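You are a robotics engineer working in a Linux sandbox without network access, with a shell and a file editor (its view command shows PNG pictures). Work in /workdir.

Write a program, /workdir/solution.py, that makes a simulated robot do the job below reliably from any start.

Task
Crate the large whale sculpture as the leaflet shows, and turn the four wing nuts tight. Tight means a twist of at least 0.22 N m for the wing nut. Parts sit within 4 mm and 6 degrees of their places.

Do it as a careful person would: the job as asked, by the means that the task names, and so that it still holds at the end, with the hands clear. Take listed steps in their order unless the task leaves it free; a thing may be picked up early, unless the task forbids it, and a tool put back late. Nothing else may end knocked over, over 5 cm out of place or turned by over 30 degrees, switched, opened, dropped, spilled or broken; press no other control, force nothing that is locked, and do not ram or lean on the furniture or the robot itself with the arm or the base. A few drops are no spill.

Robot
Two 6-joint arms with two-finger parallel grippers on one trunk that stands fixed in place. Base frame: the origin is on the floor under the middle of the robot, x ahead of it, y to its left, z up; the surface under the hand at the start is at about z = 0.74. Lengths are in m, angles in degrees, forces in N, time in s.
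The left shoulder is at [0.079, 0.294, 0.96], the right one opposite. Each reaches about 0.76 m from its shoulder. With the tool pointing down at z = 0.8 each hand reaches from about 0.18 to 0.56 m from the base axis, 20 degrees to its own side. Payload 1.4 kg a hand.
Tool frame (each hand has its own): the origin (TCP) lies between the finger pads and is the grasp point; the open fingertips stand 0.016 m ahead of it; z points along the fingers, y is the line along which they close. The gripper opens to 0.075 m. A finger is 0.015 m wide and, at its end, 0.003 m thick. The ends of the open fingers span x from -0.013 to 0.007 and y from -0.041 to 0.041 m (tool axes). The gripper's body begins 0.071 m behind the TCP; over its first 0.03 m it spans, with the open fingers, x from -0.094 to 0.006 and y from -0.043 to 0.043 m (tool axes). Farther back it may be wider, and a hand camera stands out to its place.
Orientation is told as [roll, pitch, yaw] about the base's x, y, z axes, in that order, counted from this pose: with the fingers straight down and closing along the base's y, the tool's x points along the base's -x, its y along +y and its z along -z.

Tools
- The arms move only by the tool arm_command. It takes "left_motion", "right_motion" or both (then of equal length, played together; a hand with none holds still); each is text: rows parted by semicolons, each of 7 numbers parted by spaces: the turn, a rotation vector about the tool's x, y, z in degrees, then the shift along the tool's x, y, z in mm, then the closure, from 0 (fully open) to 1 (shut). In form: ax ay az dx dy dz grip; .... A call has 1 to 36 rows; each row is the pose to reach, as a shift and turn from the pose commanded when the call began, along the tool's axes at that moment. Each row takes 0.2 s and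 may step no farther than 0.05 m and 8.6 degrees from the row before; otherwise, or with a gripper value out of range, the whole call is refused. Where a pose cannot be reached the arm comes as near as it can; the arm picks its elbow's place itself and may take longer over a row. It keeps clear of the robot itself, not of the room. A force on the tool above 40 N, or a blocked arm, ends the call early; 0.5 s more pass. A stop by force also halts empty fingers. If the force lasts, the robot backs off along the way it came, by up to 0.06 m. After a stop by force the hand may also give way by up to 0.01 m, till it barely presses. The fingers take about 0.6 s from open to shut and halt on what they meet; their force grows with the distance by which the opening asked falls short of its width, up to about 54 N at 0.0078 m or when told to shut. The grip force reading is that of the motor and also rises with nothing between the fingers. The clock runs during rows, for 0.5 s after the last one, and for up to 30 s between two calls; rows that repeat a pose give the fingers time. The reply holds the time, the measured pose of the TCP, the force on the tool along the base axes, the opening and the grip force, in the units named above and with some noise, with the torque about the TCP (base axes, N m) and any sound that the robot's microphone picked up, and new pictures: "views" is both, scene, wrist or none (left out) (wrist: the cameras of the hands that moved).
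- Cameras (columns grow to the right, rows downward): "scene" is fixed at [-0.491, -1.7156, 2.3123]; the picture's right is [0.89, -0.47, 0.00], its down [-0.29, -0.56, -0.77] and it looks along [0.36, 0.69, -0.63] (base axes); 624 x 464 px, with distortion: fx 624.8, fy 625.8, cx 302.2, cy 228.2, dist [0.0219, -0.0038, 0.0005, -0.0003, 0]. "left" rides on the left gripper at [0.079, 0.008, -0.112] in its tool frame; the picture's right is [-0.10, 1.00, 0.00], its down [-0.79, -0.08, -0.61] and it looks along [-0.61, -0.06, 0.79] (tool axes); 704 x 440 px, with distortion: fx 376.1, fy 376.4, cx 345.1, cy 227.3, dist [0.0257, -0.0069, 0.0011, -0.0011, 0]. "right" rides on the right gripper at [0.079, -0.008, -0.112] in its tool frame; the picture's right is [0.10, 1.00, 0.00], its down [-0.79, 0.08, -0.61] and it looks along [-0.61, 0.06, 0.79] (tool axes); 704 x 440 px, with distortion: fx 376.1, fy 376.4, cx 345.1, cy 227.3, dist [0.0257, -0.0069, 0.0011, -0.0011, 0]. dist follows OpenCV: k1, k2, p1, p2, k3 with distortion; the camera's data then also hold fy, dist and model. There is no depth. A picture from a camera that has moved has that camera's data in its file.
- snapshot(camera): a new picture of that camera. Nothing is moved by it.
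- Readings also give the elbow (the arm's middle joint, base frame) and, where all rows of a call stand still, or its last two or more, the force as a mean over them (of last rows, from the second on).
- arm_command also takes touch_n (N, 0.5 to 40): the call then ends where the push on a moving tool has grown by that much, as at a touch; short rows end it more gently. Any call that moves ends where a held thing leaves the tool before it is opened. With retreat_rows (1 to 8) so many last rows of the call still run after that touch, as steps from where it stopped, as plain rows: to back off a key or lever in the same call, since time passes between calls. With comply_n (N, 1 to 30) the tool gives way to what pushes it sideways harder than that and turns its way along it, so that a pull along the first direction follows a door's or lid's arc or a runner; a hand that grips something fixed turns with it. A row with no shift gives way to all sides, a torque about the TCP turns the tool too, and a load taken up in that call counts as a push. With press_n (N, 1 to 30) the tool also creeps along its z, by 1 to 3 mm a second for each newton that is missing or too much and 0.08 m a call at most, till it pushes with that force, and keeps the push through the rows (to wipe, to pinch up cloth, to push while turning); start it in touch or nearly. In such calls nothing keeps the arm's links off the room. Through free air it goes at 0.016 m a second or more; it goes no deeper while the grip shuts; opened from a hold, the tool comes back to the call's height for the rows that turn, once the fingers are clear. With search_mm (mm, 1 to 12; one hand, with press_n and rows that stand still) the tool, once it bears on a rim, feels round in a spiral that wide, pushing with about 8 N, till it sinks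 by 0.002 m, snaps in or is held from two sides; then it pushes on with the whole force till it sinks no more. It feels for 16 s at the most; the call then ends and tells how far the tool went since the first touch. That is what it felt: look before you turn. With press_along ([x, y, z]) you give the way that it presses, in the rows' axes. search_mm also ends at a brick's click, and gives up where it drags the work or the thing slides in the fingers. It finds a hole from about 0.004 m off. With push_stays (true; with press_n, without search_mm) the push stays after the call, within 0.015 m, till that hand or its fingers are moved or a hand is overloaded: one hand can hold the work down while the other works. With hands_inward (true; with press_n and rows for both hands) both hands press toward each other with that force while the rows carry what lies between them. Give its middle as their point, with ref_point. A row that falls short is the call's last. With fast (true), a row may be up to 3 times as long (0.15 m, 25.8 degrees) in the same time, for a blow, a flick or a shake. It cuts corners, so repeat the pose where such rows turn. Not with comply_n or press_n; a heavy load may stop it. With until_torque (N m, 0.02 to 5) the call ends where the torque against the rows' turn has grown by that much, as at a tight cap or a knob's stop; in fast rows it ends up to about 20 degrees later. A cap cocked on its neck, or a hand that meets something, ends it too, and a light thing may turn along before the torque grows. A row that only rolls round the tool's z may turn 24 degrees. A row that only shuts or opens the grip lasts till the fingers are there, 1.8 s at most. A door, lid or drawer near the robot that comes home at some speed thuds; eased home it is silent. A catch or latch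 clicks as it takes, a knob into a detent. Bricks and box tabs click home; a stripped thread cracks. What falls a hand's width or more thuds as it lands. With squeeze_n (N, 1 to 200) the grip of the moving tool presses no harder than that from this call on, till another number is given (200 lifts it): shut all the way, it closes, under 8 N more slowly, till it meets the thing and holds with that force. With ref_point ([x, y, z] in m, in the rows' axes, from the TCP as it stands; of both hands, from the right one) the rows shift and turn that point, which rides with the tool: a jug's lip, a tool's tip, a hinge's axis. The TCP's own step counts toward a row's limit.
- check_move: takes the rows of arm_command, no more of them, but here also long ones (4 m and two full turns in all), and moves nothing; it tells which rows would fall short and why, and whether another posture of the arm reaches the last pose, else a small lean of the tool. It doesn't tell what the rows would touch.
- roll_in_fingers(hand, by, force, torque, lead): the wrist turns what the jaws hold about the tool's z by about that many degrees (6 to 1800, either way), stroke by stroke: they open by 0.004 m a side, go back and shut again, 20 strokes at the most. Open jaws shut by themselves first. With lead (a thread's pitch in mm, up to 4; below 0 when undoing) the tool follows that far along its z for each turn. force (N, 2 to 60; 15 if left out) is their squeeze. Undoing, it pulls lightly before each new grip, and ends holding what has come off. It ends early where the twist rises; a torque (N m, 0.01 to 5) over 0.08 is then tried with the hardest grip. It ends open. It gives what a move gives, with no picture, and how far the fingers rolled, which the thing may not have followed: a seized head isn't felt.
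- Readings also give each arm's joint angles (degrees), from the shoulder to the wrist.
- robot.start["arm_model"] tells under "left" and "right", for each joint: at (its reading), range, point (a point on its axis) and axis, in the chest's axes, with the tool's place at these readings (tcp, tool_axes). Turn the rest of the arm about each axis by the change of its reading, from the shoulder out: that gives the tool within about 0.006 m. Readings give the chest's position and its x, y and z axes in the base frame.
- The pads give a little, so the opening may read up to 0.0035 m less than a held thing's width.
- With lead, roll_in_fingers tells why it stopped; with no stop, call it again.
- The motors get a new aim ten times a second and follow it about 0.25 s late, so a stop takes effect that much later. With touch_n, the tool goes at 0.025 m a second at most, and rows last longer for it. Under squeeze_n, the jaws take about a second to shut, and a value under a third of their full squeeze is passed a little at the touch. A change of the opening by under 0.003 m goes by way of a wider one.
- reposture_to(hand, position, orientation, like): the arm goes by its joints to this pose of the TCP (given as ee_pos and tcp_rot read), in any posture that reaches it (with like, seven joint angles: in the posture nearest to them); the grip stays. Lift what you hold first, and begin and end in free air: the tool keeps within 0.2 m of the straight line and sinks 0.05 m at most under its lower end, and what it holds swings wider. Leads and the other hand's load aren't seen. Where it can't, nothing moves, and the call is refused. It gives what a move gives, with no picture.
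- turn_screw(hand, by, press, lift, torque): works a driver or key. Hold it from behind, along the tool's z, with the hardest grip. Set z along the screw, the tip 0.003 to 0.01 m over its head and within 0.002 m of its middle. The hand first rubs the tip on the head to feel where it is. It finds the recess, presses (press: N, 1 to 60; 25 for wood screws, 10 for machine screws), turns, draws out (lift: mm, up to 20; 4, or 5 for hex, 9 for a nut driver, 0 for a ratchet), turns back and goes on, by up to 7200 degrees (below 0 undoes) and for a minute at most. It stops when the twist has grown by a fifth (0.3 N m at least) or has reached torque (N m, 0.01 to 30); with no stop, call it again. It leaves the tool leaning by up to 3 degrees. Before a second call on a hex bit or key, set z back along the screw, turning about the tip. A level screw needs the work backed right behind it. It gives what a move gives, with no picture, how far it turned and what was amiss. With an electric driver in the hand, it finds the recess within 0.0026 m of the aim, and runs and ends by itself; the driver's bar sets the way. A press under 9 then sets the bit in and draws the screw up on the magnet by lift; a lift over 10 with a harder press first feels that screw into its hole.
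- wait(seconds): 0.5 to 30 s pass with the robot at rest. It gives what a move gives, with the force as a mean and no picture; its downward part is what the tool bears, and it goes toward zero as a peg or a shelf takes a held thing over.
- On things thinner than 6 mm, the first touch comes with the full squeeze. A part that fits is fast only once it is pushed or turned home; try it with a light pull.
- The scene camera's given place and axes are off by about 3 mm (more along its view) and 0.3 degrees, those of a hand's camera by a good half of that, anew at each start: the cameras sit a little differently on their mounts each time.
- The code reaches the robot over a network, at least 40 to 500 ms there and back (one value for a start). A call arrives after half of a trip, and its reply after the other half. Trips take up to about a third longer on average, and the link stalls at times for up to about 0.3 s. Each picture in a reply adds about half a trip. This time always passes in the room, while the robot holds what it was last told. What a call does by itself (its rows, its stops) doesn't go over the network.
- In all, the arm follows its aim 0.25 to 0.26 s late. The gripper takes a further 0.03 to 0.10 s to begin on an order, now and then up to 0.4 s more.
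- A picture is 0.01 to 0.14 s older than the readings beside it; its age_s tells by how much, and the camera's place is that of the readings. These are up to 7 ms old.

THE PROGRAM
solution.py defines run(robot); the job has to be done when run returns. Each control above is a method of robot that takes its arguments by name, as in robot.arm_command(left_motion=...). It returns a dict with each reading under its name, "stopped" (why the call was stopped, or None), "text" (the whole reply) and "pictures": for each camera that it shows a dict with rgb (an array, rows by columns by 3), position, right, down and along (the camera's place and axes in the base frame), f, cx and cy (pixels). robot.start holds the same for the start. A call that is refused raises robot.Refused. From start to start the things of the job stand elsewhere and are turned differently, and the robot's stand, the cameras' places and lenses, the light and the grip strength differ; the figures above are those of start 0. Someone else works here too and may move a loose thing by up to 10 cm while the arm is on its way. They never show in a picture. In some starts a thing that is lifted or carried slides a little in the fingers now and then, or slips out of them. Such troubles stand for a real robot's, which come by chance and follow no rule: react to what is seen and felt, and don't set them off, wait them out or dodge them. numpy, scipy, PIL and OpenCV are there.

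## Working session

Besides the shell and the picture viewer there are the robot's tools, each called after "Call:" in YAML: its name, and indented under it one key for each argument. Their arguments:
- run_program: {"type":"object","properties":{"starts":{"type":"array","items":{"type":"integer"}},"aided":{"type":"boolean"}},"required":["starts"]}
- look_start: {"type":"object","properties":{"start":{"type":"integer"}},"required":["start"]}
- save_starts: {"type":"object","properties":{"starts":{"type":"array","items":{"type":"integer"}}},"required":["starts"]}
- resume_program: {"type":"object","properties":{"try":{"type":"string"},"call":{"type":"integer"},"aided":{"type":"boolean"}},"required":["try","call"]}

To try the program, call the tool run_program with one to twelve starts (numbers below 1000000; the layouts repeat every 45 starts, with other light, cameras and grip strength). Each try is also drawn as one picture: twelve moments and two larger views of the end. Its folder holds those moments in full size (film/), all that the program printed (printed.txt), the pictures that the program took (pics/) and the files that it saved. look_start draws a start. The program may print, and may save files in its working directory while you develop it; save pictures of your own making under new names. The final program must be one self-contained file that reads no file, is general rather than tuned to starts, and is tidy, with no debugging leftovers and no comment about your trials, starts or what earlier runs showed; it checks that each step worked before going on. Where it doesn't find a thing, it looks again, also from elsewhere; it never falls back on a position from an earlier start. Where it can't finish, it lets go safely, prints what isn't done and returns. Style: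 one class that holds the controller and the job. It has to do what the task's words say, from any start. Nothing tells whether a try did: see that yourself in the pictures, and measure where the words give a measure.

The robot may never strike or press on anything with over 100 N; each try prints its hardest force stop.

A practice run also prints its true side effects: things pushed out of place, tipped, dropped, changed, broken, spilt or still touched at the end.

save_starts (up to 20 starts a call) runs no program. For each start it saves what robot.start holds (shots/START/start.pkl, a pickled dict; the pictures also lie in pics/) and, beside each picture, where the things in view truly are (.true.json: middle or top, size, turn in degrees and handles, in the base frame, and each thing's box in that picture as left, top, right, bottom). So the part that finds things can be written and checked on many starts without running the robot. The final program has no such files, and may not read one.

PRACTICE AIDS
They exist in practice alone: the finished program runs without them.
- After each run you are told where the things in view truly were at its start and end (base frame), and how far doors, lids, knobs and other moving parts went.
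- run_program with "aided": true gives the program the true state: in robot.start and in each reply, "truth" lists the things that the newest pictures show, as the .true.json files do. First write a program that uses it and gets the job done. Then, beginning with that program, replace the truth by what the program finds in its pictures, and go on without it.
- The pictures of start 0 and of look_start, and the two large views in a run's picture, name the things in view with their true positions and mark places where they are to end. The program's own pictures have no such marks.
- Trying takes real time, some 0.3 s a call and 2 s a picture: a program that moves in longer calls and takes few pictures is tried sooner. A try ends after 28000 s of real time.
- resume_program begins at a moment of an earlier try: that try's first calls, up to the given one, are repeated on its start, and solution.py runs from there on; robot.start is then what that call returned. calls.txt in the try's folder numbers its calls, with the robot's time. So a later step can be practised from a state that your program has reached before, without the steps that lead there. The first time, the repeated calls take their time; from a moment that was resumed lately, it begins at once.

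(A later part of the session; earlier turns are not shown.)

```bash
cd /workdir && ls && wc -l src/*.py && cat solution.py && cat harness.py
```

```text
__pycache__
ba.py
calfit.py
dev.py
explib.py
harness.py
kin.py
old
pics
replay.py
runs
shots
show.py
sim.py
solution.py
src
start0
t_b.py
t_c.py
t_d.py
t_d2.py
t_f.py
t_l.py
t_m.py
t_n.py
t_n2.py
t_q.py
t_r.py
t_s.py
t_st.py
t_st2.py
t_w.py
t_w2.py
t_x.py
t_y.py
t_z.py
tmp
tools_lay.py
tools_sheet.py
    19 src/a_head.py
   104 src/b_geom.py
   149 src/c_shape.py
   197 src/d_parts.py
   167 src/e_view.py
   167 src/f_arm.py
   689 src/g_job.py
   184 src/h_plan.py
   286 src/i_carry.py
   107 src/j_nuts.py
    83 src/k_run.py
  2152 total
import sys
sys.path.insert(0,'/workdir')
from harness import *
def run(robot):
    J=Dev(robot,resume='/workdir/runs/016_start8/ck_low_286.pkl')
    def job():
        for name in list(J.steps)[3:]: J.do_step(name)
        J.stand_clear()
    guarded(J,job)
import glob,pickle,sys,time,json,os,io,traceback
os.environ.setdefault('OMP_NUM_THREADS','1');os.environ.setdefault('OPENBLAS_NUM_THREADS','1')
_src=''.join(open(_f).read() for _f in sorted(glob.glob('/workdir/src/*.py')))
import linecache; linecache.cache['all.py']=(len(_src),None,_src.splitlines(True),'all.py')
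exec(compile(_src,'all.py','exec'))
cv2.setNumThreads(1)
np.set_printoptions(precision=2,suppress=True,linewidth=200)
U6=np.repeat([MM,DEG],3)
def parts_of(kit):
    d={p.name:p for p in vars(kit).values() if isinstance(p,Record)}
    for n,(a,b) in kit.racks.items(): d[n+' rack']=a; d[n+' rack empty']=b
    return d
def dumps(obj,kit):
    ids={id(p):n for n,p in parts_of(kit).items()}
    f=io.BytesIO(); P=pickle.Pickler(f); P.persistent_id=lambda o:ids.get(id(o)) if isinstance(o,Record) else None; P.dump(obj); return f.getvalue()
def loads(b,kit):
    P=pickle.Unpickler(io.BytesIO(b)); d=parts_of(kit); P.persistent_load=lambda n:d[n]; return P.load()
def fmt(T): return '(%.1f %.1f %.1f|%s)'%(*(T[:3,3]/MM),' '.join('%.1f'%a for a in Rotation.from_matrix(T[:3,:3]).as_euler('xyz',degrees=True)))
SKIP=('robot','kit','room','stand','log','shots','last_view','out','t0')
class Dev(Crater):
    def __init__(self,robot,resume=None):
        self.log=[];self.shots=[];self.last_view=None;self.n=0;self.clock=0;self.out=open('trace.txt','a');self.t0=time.time()
        if resume is None: Crater.__init__(self,robot); return
        self.robot,self.kit,self.room,self.stand=robot,make_kit(),room_shape(),stand_shape()
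        vars(self).update(loads(open(resume,'rb').read(),self.kit))
        for arm in self.arms: arm.lookouts=lookouts(arm.side); arm.balls=hand_balls(arm.side)
        new=make_steps(self.kit)
        for name,seats in self.steps.items():
            for a,b in zip(seats,new[name]): vars(a).update(vars(b),thing=a.thing,done=getattr(a,'done',bool(a.thing)))
        print('resumed',resume,self.clock,robot.start['clock'])
    def say(self,*a,show=False):
        s='[%d %.0f] '%(self.n,self.clock)+' '.join(str(x) for x in a); self.out.write(s+'\n'); self.out.flush()
        if show: print(s)
    def flush_view(self):
        v=self.last_view
        if v is not None:
            self.shots.append(dict(n=v.n,arm=v.arm.name,T=self.tool(v.arm)@v.arm.mount,mount=v.arm.mount,q=v.q,width=v.arm.width,prior=v.prior,T0=v.T0,tag=getattr(v,'tag',''),
                things=[(t.part,self.where(t)) for t in self.things],free=np.packbits(v.free)[::1].tobytes() if False else cv2.imencode('.png',v.free)[1]))
            self.last_view=None
    def call(self,control,**a):
        self.flush_view()
        r=Crater.call(self,control,**a); self.n+=1; self.clock=r['clock']
        self.log.append((self.n,control,a,{k:v for k,v in r.items() if k!='pictures'},[self.tool(x) for x in self.arms],[x.aim for x in self.arms]))
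        if r.get('stopped'): self.say('STOPPED',control,r['stopped'])
        if 'out of reach' in r['text']: self.say('SHORT',[l for l in r['text'].split('\n') if 'out of reach' in l])
        if 'sound' in r['text'].lower(): self.say('SOUND',[l for l in r['text'].split('\n') if 'sound' in l.lower()])
        return r
    def picture(self,arm):
        v=Crater.picture(self,arm); v.n=self.n; v.prior=[self.where(t) for t in self.things]; v.T0=v.T; v.q=arm.q; self.last_view=v; return v
    def track(self,view,thing,*a,**k):
        T0=inv(self.tool(view.arm))@self.where(thing); f=Crater.track(self,view,thing,*a,**k)
        if f.seen: self.say('  track',view.arm.name,thing.part.name,'ok' if f.found else 'NO','share %.2f seen %.0f sur %.0f'%(f.share,f.seen,getattr(f,'surprise',0)),offset(T0,inv(self.tool(view.arm))@self.where(thing))/U6)
        return f
    def detect(self,views,part,*a,**k):
        t=time.process_time(); F=Crater.detect(self,views,part,*a,**k)
        self.say('detect',part.name,'%.1fs'%(time.process_time()-t),*['\n      %s share %.2f merit %.0f lead %.0f'%(fmt(f.T),f.share,f.merit,f.lead) for f in F]); return F
    def note(self,arm,tag,miss):
        self.say(tag,*(miss/MM).round(1),'F',arm.force.round(0),'w %.1f'%(arm.width/MM))
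    def settle(self,arm,goal,within,*a,**k):
        n=self.n; m=Crater.settle(self,arm,goal,within,*a,**k); self.say('settle %.2f in %d'%(m/MM,self.n-n)); return m
    def carry(self,m):
        G=m.thing.part.grasps[m.grasp]
        self.say('MOVE',m.thing.part.name,fmt(m.thing.T),m.arm.name,'tilt %.0f/%.0f skew %.0f'%(np.degrees(np.arccos(-(m.thing.T@m.reach)[2,2])),np.degrees(np.arccos(-(m.target@G)[2,2])),norm(offset(G,m.reach)[3:])/DEG),'pinch',m.thing.part.pinches[m.grasp]/MM,'cost %.1f'%m.cost,'seat' if m.seat else 'spot',fmt(m.target))
        Crater.carry(self,m)
    def advance(self,seats):
        try: Crater.advance(self,seats)
        except Exception as e: self.say('TROUBLE',repr(e),traceback.extract_tb(e.__traceback__)[-2].name); raise
        finally: self.checkpoint(seats[0].part.name[:4])
    def survey(self):
        Crater.survey(self); self.checkpoint('survey')
    def search(self,views,thing,*a,**k):
        T0=self.where(thing); r=Crater.search(self,views,thing,*a,**k); self.say('  search',thing.part.name,r,offset(T0,self.where(thing))/U6); return r
    def plan_stroke(self,nut):
        arm,tools=Crater.plan_stroke(self,nut); self.say('STROKE',arm.name,fmt(nut.T),5*len(tools)-5,'tilt %.0f'%np.degrees(np.arccos(-tools[0][2,2]))); return arm,tools
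    def grip(self,arm,thing,k):
        Crater.grip(self,arm,thing,k); self.say('grip w %.1f'%(arm.width/MM))
    def checkpoint(self,name):
        self.flush_view()
        open('ck_%s_%d.pkl'%(name,self.n),'wb').write(dumps({k:v for k,v in vars(self).items() if k not in SKIP},self.kit)); self.save()
    def save(self):
        self.flush_view()
        open('log.pkl','wb').write(dumps((self.log,self.shots),self.kit))
def guarded(J,f):
    try: f()
    except Exception as e:
        J.say(traceback.format_exc()); print(traceback.format_exc()[-300:])
    J.checkpoint('end'); J.say('end cpu %.0f wall %.0f'%(time.process_time(),time.time()-J.t0),show=True)
```

```bash
cd /workdir && cat src/a_head.py src/b_geom.py src/c_shape.py src/d_parts.py
```

```text
"""Crates the large whale sculpture: cradles, whale, posts, two rounds of slats, lid and four wing nuts.

All poses are 4 x 4 matrices in the crate's frame, whose origin is the middle of the base's top face. The arms' readings
are some degrees off, so one Kalman filter estimates their errors together with the poses of the things, from the edges
of each thing's model fitted to the hand cameras' pictures.
"""
from types import SimpleNamespace as Record

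import cv2
import numpy as np
from scipy.optimize import linear_sum_assignment
from scipy.spatial import ConvexHull
from scipy.spatial.distance import cdist
from scipy.spatial.transform import Rotation

MM = 0.001
DEG = np.pi / 180
EX, EY, EZ = np.eye(3)
CUBE = np.array([(x, y, z) for x in (-1, 1) for y in (-1, 1) for z in (-1, 1)])


# ---------------------------------------------------------------- rigid poses

def among(item, items):
    return any(item is other for other in items)


def unit(v):
    v = np.asarray(v, float)
    return v / np.maximum(np.linalg.norm(v, axis=-1, keepdims=True), 1e-12)


def norm(v):
    return np.linalg.norm(v, axis=-1)


def wrap(angle, period=2 * np.pi):
    return (angle + period / 2) % period - period / 2


def turn(vector):
    vector = np.asarray(vector, float)
    return cv2.Rodrigues(vector)[0] if vector.ndim == 1 else Rotation.from_rotvec(vector).as_matrix()


def rotvec(R):
    return Rotation.from_matrix(R).as_rotvec()


def pose(p=(0, 0, 0), R=np.eye(3)):
    p = np.asarray(p, float)
    T = np.zeros(np.broadcast_shapes(p.shape[:-1], R.shape[:-2]) + (4, 4))
    T[..., :3, :3], T[..., :3, 3], T[..., 3, 3] = R, p, 1
    return T


def flat(x, y, z, yaw=0.0):
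    """An upright pose from millimetres and degrees."""
    return pose(np.array([x, y, z]) * MM, turn(EZ * yaw * DEG))


def inv(T):
    R = np.swapaxes(T[..., :3, :3], -1, -2)
    return pose(-(R @ T[..., :3, 3:])[..., 0], R)


def apply(T, points):
    points = np.asarray(points, float)
    if points.ndim == 1:
        return T[..., :3, :3] @ points + T[..., :3, 3]
    return points @ np.swapaxes(T[..., :3, :3], -1, -2) + T[..., None, :3, 3]


def shifted(T, d):
    return pose(T[..., :3, 3] + d, T[..., :3, :3])


def swung(T, vector, point):
    """T turned by a rotation vector about a point."""
    return pose(point, turn(vector)) @ shifted(T, -np.asarray(point))


def nudge(T, d):
    """T moved by d = (shift, rotation vector) in its own axes."""
    return T @ pose(d[..., :3], turn(d[..., 3:]))


def offset(A, B):
    """The d for which nudge(A, d) is B."""
    D = inv(A) @ B
    return np.concatenate([D[..., :3, 3], rotvec(D[..., :3, :3])], -1)


def adjoint(T):
    """Takes a small nudge in the axes of T to the same motion in the axes that T is given in."""
    A = np.zeros((6, 6))
    A[:3, :3] = A[3:, 3:] = T[:3, :3]
    A[:3, 3:] = np.cross(T[:3, 3], T[:3, :3].T).T
    return A


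def yaw_of(T):
    return np.arctan2(T[..., 1, 0], T[..., 0, 0])


def spread(shift_mm, turn_deg, axes=np.eye(3)):
    """Covariance of a nudge from its standard deviations along the columns of axes."""
    A = np.kron(np.eye(2), axes) * np.r_[np.ones(3) * shift_mm * MM, np.ones(3) * turn_deg * DEG]
    return A @ A.T


def grid(area, pitch, level):
    """Points on a level that fill the area between two corners."""
    return np.stack(np.meshgrid(*[np.arange(a, b, pitch) for a, b in np.transpose(area)], [level]), -1).reshape(-1, 3)


def varied(poses, costs, count):
    """The indices of the cheapest poses that differ well from one another."""
    costs, chosen = costs.copy(), []
    while len(chosen) < count and np.isfinite(costs.min()):
        chosen.append(costs.argmin())
        costs[norm(offset(poses[chosen[-1]], poses) / np.repeat([0.02, 14 * DEG], 3)) < 1] = np.inf
    return chosen


# ---------------------------------------------------------------- shapes: edges to see and convex solids to avoid

def rectangle(w, h, x=0.0, y=0.0):
    return np.array([(-w, -h), (w, -h), (w, h), (-w, h)]) / 2 + (x, y)


def circle(radius, x=0.0, y=0.0, n=12):
    a = np.arange(n) * 2 * np.pi / n
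    return np.c_[np.cos(a), np.sin(a)] * radius * (1 + 0.66 * (1 / np.cos(np.pi / n) - 1)) + (x, y)


def edge(a, b, n1, n2):
    """A straight edge, in millimetres, between faces with the normals n1 and n2."""
    return [("edge", np.array([a, b, unit(n1), unit(n2)], float))]


def rim(outline, z, up=1, hollow=False):
    """The edges round a level face, or round a hole in it; the outline runs anticlockwise."""
    return [piece for a, b in zip(outline, np.roll(outline, -1, 0))
            for piece in edge((*a, z), (*b, z), EZ * up, EZ * up if hollow else (b[1] - a[1], a[0] - b[0], 0))]


def prism(outline, z0, z1, bevel=0.0):
    outline = np.asarray(outline, float)
    along = unit(np.roll(outline, -1, 0) - outline)
    sides = np.c_[along[:, 1], -along[:, 0], np.zeros(len(along))]
    pieces = rim(outline, z0 + bevel, -1) + rim(outline, z1 - bevel)
    for k, p in enumerate(outline):
        if np.cross(sides[k - 1], sides[k])[2] > 0.55:
            pieces += edge((*p, z0 + 1), (*p, z1 - 1), sides[k - 1], sides[k])
    return pieces


def pocket(outline, depth):
    floor = []
    for a, b in zip(outline, np.roll(outline, -1, 0)):
        wall = unit([a[1] - b[1], b[0] - a[0], 0]) - 0.45 * EZ
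        floor += edge((*a, -depth), (*b, -depth), wall, wall)
    return rim(outline, 0, hollow=True) + floor


def tube(*stations):
    """A round body through stations (x, y, z, radius); its outline depends on the view."""
    return [("tube", np.array([a, b], float)) for a, b in zip(stations, stations[1:])]


def solid(corners):
    return [("solid", np.array(corners, float))]


def block(outline, z0, z1):
    return solid([(*p, z) for p in outline for z in (z0, z1)])


def moved(pieces, T):
    result = []
    for kind, data in pieces:
        data, places = data.copy(), 2 if kind == "edge" else len(data)
        data[:, :3] = data[:, :3] @ T[:3, :3].T
        data[:places, :3] += T[:3, 3] / MM
        result.append((kind, data))
    return result


def stood_up(pieces):
    """Pieces drawn in the xy plane, turned into the xz plane."""
    return moved(pieces, pose(R=turn(EX * np.pi / 2)))


def make_shape(pieces, pitch, wide=1.0):
    """Samples the pieces every pitch millimetres into arrays in metres; its tubes are so much wider along y."""
    edges, tubes, planes, corners = [np.zeros((0, 12))], [np.zeros((0, 9))], [], []
    for kind, data in pieces:
        if kind == "solid":
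            planes.append(np.unique(ConvexHull(data * MM).equations.round(6), axis=0))
            corners.append(data * MM)
            continue
        step = data[1] - data[0]
        n = max(1, round(norm(step) / pitch))
        line = (data[0] + np.outer((np.arange(n) + 0.5) / n, step)) * MM
        if kind == "edge":
            edges.append(np.c_[line, np.tile(np.r_[unit(step), data[2], data[3]], (n, 1))])
        else:
            tubes += [np.c_[line, np.tile(np.r_[unit(step[:3]), step[3] / norm(step[:3]), side], (n, 1))]
                      for side in (1, -1)]
    most = max(len(p) for p in planes)
    low, high = np.vstack(corners).min(0), np.vstack(corners).max(0)
    shape = Record(edges=np.vstack(edges), tubes=np.vstack(tubes), corners=corners, middle=(low + high) / 2,
                   half=(high - low) / 2, pitch=pitch, stretch=np.array([1, wide, 1]),
                   planes=np.array([p[np.arange(most) % len(p)] for p in planes]))
    trial = np.random.default_rng(0).uniform(low, high, (1500, 3))
    shape.core = trial[distance(shape, trial) < -1.2 * MM][:24]
    return shape


def outline(shape, eye, every=1):
    """Points and tangents of the shape's edges, and which of them face each eye; all in the shape's frame."""
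    E, U, eye = shape.edges[::every], shape.tubes[::every | 1], eye[..., None, :]
    ray = unit(eye - E[:, :3])
    facing = np.maximum((ray * E[:, 6:9]).sum(-1), (ray * E[:, 9:12]).sum(-1)) > 0.08
    points, tangents = np.broadcast_to(E[:, :3], ray.shape), np.broadcast_to(E[:, 3:6], ray.shape)
    if not len(U):
        return points, tangents, facing
    ray = unit(eye / shape.stretch - U[:, :3])
    across = U[:, 4:7] - ray * (ray * U[:, 4:7]).sum(-1, keepdims=True)
    lean = np.clip(U[:, 7] / np.maximum(norm(across), 0.02), -1, 1)[..., None]
    normal = U[:, 8:] * np.sqrt(1 - lean ** 2) * np.cross(ray, unit(across)) - lean * unit(across)
    return (np.concatenate([points, (U[:, :3] + U[:, 3:4] * normal) * shape.stretch], -2),
            np.concatenate([tangents, np.cross(ray, normal) * shape.stretch], -2),
            np.concatenate([facing, np.abs(lean[..., 0]) < 1], -1))


def distance(shape, points):
    """A lower bound of each point's distance from the shape, below zero inside it."""
    planes = shape.planes.reshape(-1, 4).astype(np.float32)
    heights = planes[:, :3] @ points.reshape(-1, 3).T.astype(np.float32) + planes[:, 3:]
    return heights.reshape(*shape.planes.shape[:2], -1).max(1).min(0).reshape(points.shape[:-1])


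def gaps_to(scenery, middles, radii, most):
    """The gap, up to most, between each ball and the nearest of some [(shape, pose)]."""
    points, radii = np.ascontiguousarray(middles.reshape(-1, 3).T), np.broadcast_to(radii, middles.shape[:-1]).ravel()
    gaps, low, high = np.full(len(radii), most), (points - radii).min(1), (points + radii).max(1)
    for shape, T in scenery:
        middle, half = apply(T, shape.middle), np.abs(T[:3, :3]) @ shape.half + most
        if (middle + half > low).all() and (middle - half < high).all():
            local = T[:3, :3].T @ (points - middle[:, None])
            near = np.flatnonzero((np.abs(local) - shape.half[:, None]).max(0) - radii < gaps)
            if len(near):
                gaps[near] = np.minimum(gaps[near], distance(shape, local[:, near].T + shape.middle) - radii[near])
    return gaps.reshape(middles.shape[:-1])


def hidden(shape, eye, points):
    """Which points lie behind the shape; all in the shape's frame."""
    length = norm(points - eye)
    rays = (points - eye) / length[:, None]
    depth, radius = rays @ (shape.middle - eye), norm(shape.half)
    near = np.flatnonzero((np.sum((shape.middle - eye) ** 2) - depth ** 2 < radius ** 2) & (depth - radius < length))
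    result = np.zeros(len(points), bool)
    if len(near):
        slope = np.tensordot(rays[near], shape.planes[..., :3], (1, 2)) + 1e-12
        t = -(shape.planes[..., :3] @ eye + shape.planes[..., 3] + 0.4 * MM) / slope
        enter = np.maximum(np.where(slope < 0, t, -np.inf).max(2), 0)
        leave = np.minimum(np.where(slope > 0, t, np.inf).min(2), length[near, None])
        result[near] = (enter < leave).any(1)
    return result


# ---------------------------------------------------------------- the kit (millimetres)

TABLE = -25.7
RODS = [(x, y) for x in (63, -63) for y in (118, -118)]
ROD_TOP = 111.5
SLOTS = (22.0, -64.0)
SUNK = -4.8                 # the floor of the slots and sockets
POST_TOP = SUNK + 95
LID_TOP = POST_TOP + 9.5
RACK_FLOOR = 6.0
NUT_TRAVEL = (106.9, 100.7)  # the height of a nut's foot where the thread starts, and on the lid
PITCH = 1.0


def base_shape():
    plate = rectangle(168, 278)
    pieces = prism(plate, -11, 0) + block(plate, TABLE, SUNK - 1) + block(rectangle(206, 290), TABLE, -14)
    for x, y in RODS:
        pieces += pocket(rectangle(29.2, 29.2, x, y), -SUNK) + block(circle(2.7, x, y, 6), SUNK, ROD_TOP)
        pieces += tube((x, y, 0, 2.8), (x, y, 85, 2.8)) + tube((x, y, 88, 2.95), (x, y, 109, 2.95))
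        pieces += rim(circle(2.2, x, y, 6), ROD_TOP, hollow=True)
    for y in SLOTS:
        pieces += pocket(rectangle(59, 17.2, 0, y), -SUNK)
    return make_shape(pieces, 3.5)


def post_shape():
    """Its grooves face +x and +y."""
    a, g, d = 14, 4.5, 7.5
    section = [(-a, -a), (a, -a), (a, -g), (d, -g), (d, g), (a, g), (a, a), (g, a), (g, d), (-g, d), (-g, a), (-a, a)]
    pieces = prism(section, 0, 95, 1.0) + rim(circle(3.5), 95, 1, True) + rim(circle(3.5), 0, -1, True)
    for x0, y0, x1, y1 in ((-a, -a, d, d), (0, -a, a, -g), (-a, 0, -g, a), (g, g, a, a)):
        pieces += block([(x0, y0), (x1, y0), (x1, y1), (x0, y1)], 0.5, 94.5)
    return make_shape(pieces, 2.5)


def cradle_shape():
    pieces = prism([(-28.7, 0.3), (28.7, 0.3), (28.7, 35.3), (22.6, 35.3), (0, 17.6), (-22.6, 35.3), (-28.7, 35.3)], -7.8, 7.8)
    for s in (1, -1):
        pieces += block([(-s, 0), (29 * s, 0), (29 * s, 35.5), (22.6 * s, 35.5), (-s, 17)], -8, 8)
    return make_shape(stood_up(pieces), 2.0)


def slat_pieces(length):
    a, e = length / 2, length / 2 - 13.8
    half = [(e, 4.5), (e, 0.3), (a, 0.3), (a, 43.7), (e, 43.7), (e, 39.5)]
    pieces = prism(half + [(-x, z) for x, z in half[::-1]], -4, 4) + block(rectangle(length, 35, 0, 22), -4, 4)
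    for s in (1, -1):
        pieces += block(rectangle(a - e, 44, s * (a + e) / 2, 22), -4, 4)
    return stood_up(pieces)


def rack_places():
    return [flat(0, 34 * (k - 1.5), RACK_FLOOR) for k in range(4)]


def rack_shape(length, filled):
    pieces = prism(rectangle(length, 136), 0, 16.5) + block(rectangle(length, 136), 0, 16.2)
    for place in rack_places() if filled else ():
        pieces += moved(slat_pieces(length), place)
    return make_shape(pieces, 4.0)


def lid_shape():
    top, bar = LID_TOP - POST_TOP, rectangle(21.2, 130)
    pieces = prism(rectangle(272, 162), 0, top) + prism(bar, top, 30.5) + block(bar, top, 31)
    pieces += block(rectangle(272, 40), 0, top)
    for s in (1, -1):
        pieces += rim(rectangle(192, 21, 0, 30.5 * s), top, hollow=True)
        pieces += block(rectangle(272, 40, 0, 61 * s), 0, top) + block(rectangle(40, 162, 116 * s), 0, top)
        for r in (1, -1):
            pieces += rim(circle(3.85, 118 * s, 63 * r, 8), top, hollow=True)
    return make_shape(pieces, 4.0)


def nut_shape():
    wing = np.array([(7.6, 2.5), (13.2, 4.8), (17.8, 11), (17.5, 16.3), (14.6, 18.3), (9.3, 16.1), (6.5, 9)])
    pieces = tube((0, 0, 0.5, 7.9), (0, 0, 8.3, 7.8)) + block(circle(7.7, n=10), 0, 8.8) + rim(circle(3.4), 8.8, hollow=True)
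    pieces += rim(circle(7.7, n=16), 8.8) + rim(circle(7.8, n=16), 0, -1) + rim(circle(3.4), 0, -1, True)
    for yaw in (0, 180):
        pieces += moved(stood_up(prism(wing, -1.7, 1.7) + block(wing, -1.8, 1.8)), flat(0, 0, 0, yaw))
    return make_shape(pieces, 1.5)


def whale_shape():
    """Its head points along +x."""
    wide = 1.11
    body = [(-54, 28.8, 3.5), (-44, 24.6, 5.5), (-32, 21.2, 8.5), (-18, 20, 12.2), (0, 20.6, 16.8), (20, 20.1, 19.7),
            (40, 20.2, 19.9), (54, 19, 18.9), (66, 17.7, 14.4), (74, 17.6, 10), (79, 18, 5.8)]
    fins = [[(50.7, 23, 12.1), (43.9, 35.6, 8.2), (33.6, 42.8, 6), (9.2, 51.2, 2.3), (20.2, 36.2, 4.2), (30.5, 22, 12.7)],
            [(-51.8, 5, 28.1), (-62.5, 22.2, 30.3), (-80.6, 38, 33.2), (-76.3, 18.8, 31.7), (-70.5, 0, 31.6)]]
    pieces = tube(*[(x, 0, z, r) for x, z, r in body])
    rings = [[(x, y * wide, z + up) for y, up in circle(0.95 * r, n=10)] for x, z, r in [*body[::2], (83, 18, 2)]]
    for a, b in zip(rings, rings[1:]):
        pieces += solid(a + b)
    for fin in fins:
        for s in (1, -1):
            points = np.array(fin, float) * (1, s, 1)
            pieces += [piece for a, b in zip(points, points[1:]) for piece in edge(a, b, EZ, -EZ)]
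            pieces += solid(np.vstack([points + 0.3 * EZ, points - 0.3 * EZ]))
    return make_shape(pieces, 3.0, wide)


def hold(point, axis, width, cost, depth=5.0):
    """A way to pinch a part: the point lies between the pads, depth ahead of the TCP, and the fingers close along axis."""
    return Record(point=np.array(point, float), axis=unit(axis), width=width, cost=cost, pad=np.array([depth / 4 - 4, 0, depth]))


def make_part(name, shape, colour, holds=(), twins=(), lying=(), period=180, guises=(0,), skews=(), weight=0.0):
    """twins: axes of half turns that leave it the same; lying: turns that bring it to its other ways of resting;
    guises: yaws at which it looks much the same; skews: turns that the closing fingers may give it."""
    corners = np.vstack(shape.corners)
    rests = [pose()] + [pose(-np.r_[(R @ shape.middle)[:2], (corners @ R.T)[:, 2].min()], R)
                        for R in (turn(np.array(v) * DEG) for v in lying)]
    grasps = []
    for h in holds:
        middles, radii = spread_hand(hand_balls(0), (h.width + 3) * MM)
        for y in (h.axis, -h.axis):
            z = turn(np.outer(np.arange(0, 360, 6) * DEG, y)) @ unit(np.cross(y, np.cross(y, EZ)))
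            R = np.stack([np.cross(y, z), np.broadcast_to(y, z.shape), z], -1)
            G = pose((h.point - R @ h.pad) * MM, R)
            grasps += [(T, h.point * MM, h.width * MM, h.cost) for T in G[(distance(shape, apply(G, middles)) > radii).all(1)]]
    grasps, pinches, widths, costs = map(np.array, zip(*grasps)) if grasps else [()] * 4
    return Record(name=name, shape=shape, colour=colour, rests=rests, period=period * DEG, weight=weight,
                  twins=[pose()] + [swung(pose(), unit(axis) * np.pi, shape.middle) for axis in twins],
                  guises=[flat(0, 0, 0, yaw) for yaw in guises], grasps=grasps, pinches=pinches, widths=widths, costs=costs,
                  skews=[np.zeros(3)] + [np.array(skew) * sign * DEG for skew in skews for sign in (1, -1)])


def make_kit():
    kit = Record(base=make_part("base", base_shape(), "wood"))
    kit.cradle = make_part(
        "cradle", cradle_shape(), "grey", twins=[EZ], lying=[(90, 0, 0), (0, 90, 0), (180, 0, 0)],
        skews=[EZ * 12, EZ * 24, EZ * 36],
        holds=[hold((0, 0, 14), EY, 16, 0), hold((0, 0, 24), EX, 58, 0.5), hold((0, 0, 29), EX, 58, 2, 11),
               *[hold((x, 0, 22), EY, 16, 0.4) for x in (17, -17)], *[hold((x, 0, 28), EY, 16, 2, 11) for x in (24, -24)]])
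    kit.whale = make_part(
        "whale", whale_shape(), "red", period=360, weight=1.0, skews=[EZ * 12, EZ * 24],
        holds=[hold((x, 0, 23), turn(EX * roll) @ EY, 44, abs(x - 24) / 20 + 4 * abs(roll))
               for x in (14, 24, 34) for roll in (0, 0.2, -0.2, 0.4, -0.4)])
    kit.post = make_part(
        "post", post_shape(), "wood", period=360, guises=(0, 90, 180, 270), twins=[(1, 1, 0)], lying=[(90, 0, 0)], weight=0.4,
        skews=[EZ * 12, EZ * 24],
        holds=[hold((0, 0, z), axis, 28, abs(z - 47.5) / 80) for z in (12, 30, 47.5, 65, 83) for axis in (EX, EY)])
    kit.racks = {}
    for name, length, along in (("long", 220, (0, 25, -25, 50, -50)), ("short", 110, (0, 12, -12, 24, -24))):
        setattr(kit, name, make_part(
            name + " slat", make_shape(slat_pieces(length), 3.0), "wood", twins=[EZ, EX, EY], lying=[(90, 0, 0)],
            weight=length / 500, holds=[hold((x, 0, z), EY, 8, (x / 35) ** 2) for x in along for z in (30, 14)]))
        kit.racks[name] = [make_part(name + " rack", rack_shape(length, filled), "wood") for filled in (True, False)]
    kit.lid = make_part(
        "lid", lid_shape(), "wood", twins=[EZ], weight=2.0, skews=[EY * 6, EY * 12],
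        holds=[hold((0, y, 23), EX, 21, abs(y) / 10) for y in (0, 12, -12)])
    kit.nut = make_part(
        "nut", nut_shape(), "grey", twins=[EZ], skews=[EZ * 15, EZ * 30],
        holds=[hold((0, 0, 6), EY, 16, 0, 11.5), hold((0, 0, 13), EX, 35.6, 1, 9)])
    return kit


def make_steps(kit):
    """The leaflet's steps, each a list of seats. rise: how far above its seat a part meets the crate;
    drops: from how far above it the part may be left to slide home."""
    def seat(part, x, y, z, yaw, mouth, drops=(0,)):
        return Record(part=part, T=flat(x, y, z, yaw), rise=(mouth - z) * MM, drops=np.array(drops) * MM, thing=None, done=False,
                      slant=(8 if part is kit.whale else 5) * DEG)

    def slats(z):
        drops = (0, 10, 20, 30) if z else (0, 15, 30, 45, 60, 72)
        return ([seat(kit.long, x, 0, z, 90, POST_TOP, drops) for x in (63, -63)]
                + [seat(kit.short, 0, y, z, 0, POST_TOP, drops) for y in (118, -118)])

    return {"cradles": [seat(kit.cradle, 0, y, SUNK, 0, 0) for y in SLOTS],
            "whale": [seat(kit.whale, 0, 0, 15, -90, 32)],
            "posts": [seat(kit.post, x, y, SUNK, yaw, ROD_TOP) for (x, y), yaw in zip(RODS, (180, 90, 270, 0))],
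            "lower slats": slats(0), "upper slats": slats(44),
            "lid": [seat(kit.lid, 0, 0, POST_TOP, 90, ROD_TOP)],
            "wing nuts": [seat(kit.nut, x, y, NUT_TRAVEL[0], 0, ROD_TOP) for x, y in RODS]}


def stand_shape():
    """The robot's own platform, the arms' feet and the mast, in the robot's frame."""
    pieces = block(rectangle(300, 846, 13), 785, 878) + block(circle(60, -60, n=6), 878, 1600)
    for y in (300, -300):
        pieces += block(circle(70, 55, y, 8), 878, 1020)
    return make_shape(pieces, 10.0)


def room_shape():
    """What stands round the work: the wall on the left and the leaflet with the box beside it."""
    leaflet = solid([(x, y, z) for y in (-260, 270) for x, z in ((252, TABLE), (397, 235), (480, TABLE))])
    return make_shape(leaflet + block(rectangle(1500, 100, 0, 650), -300, 900)
                      + block(rectangle(200, 340, 420, 430), TABLE, 90), 10.0)


PLATE_POINTS = np.array([(x, y, 0) for x in (-70, -25, 25, 70) for y in (-125, -80, -25, 45, 90, 125)]) * MM
```

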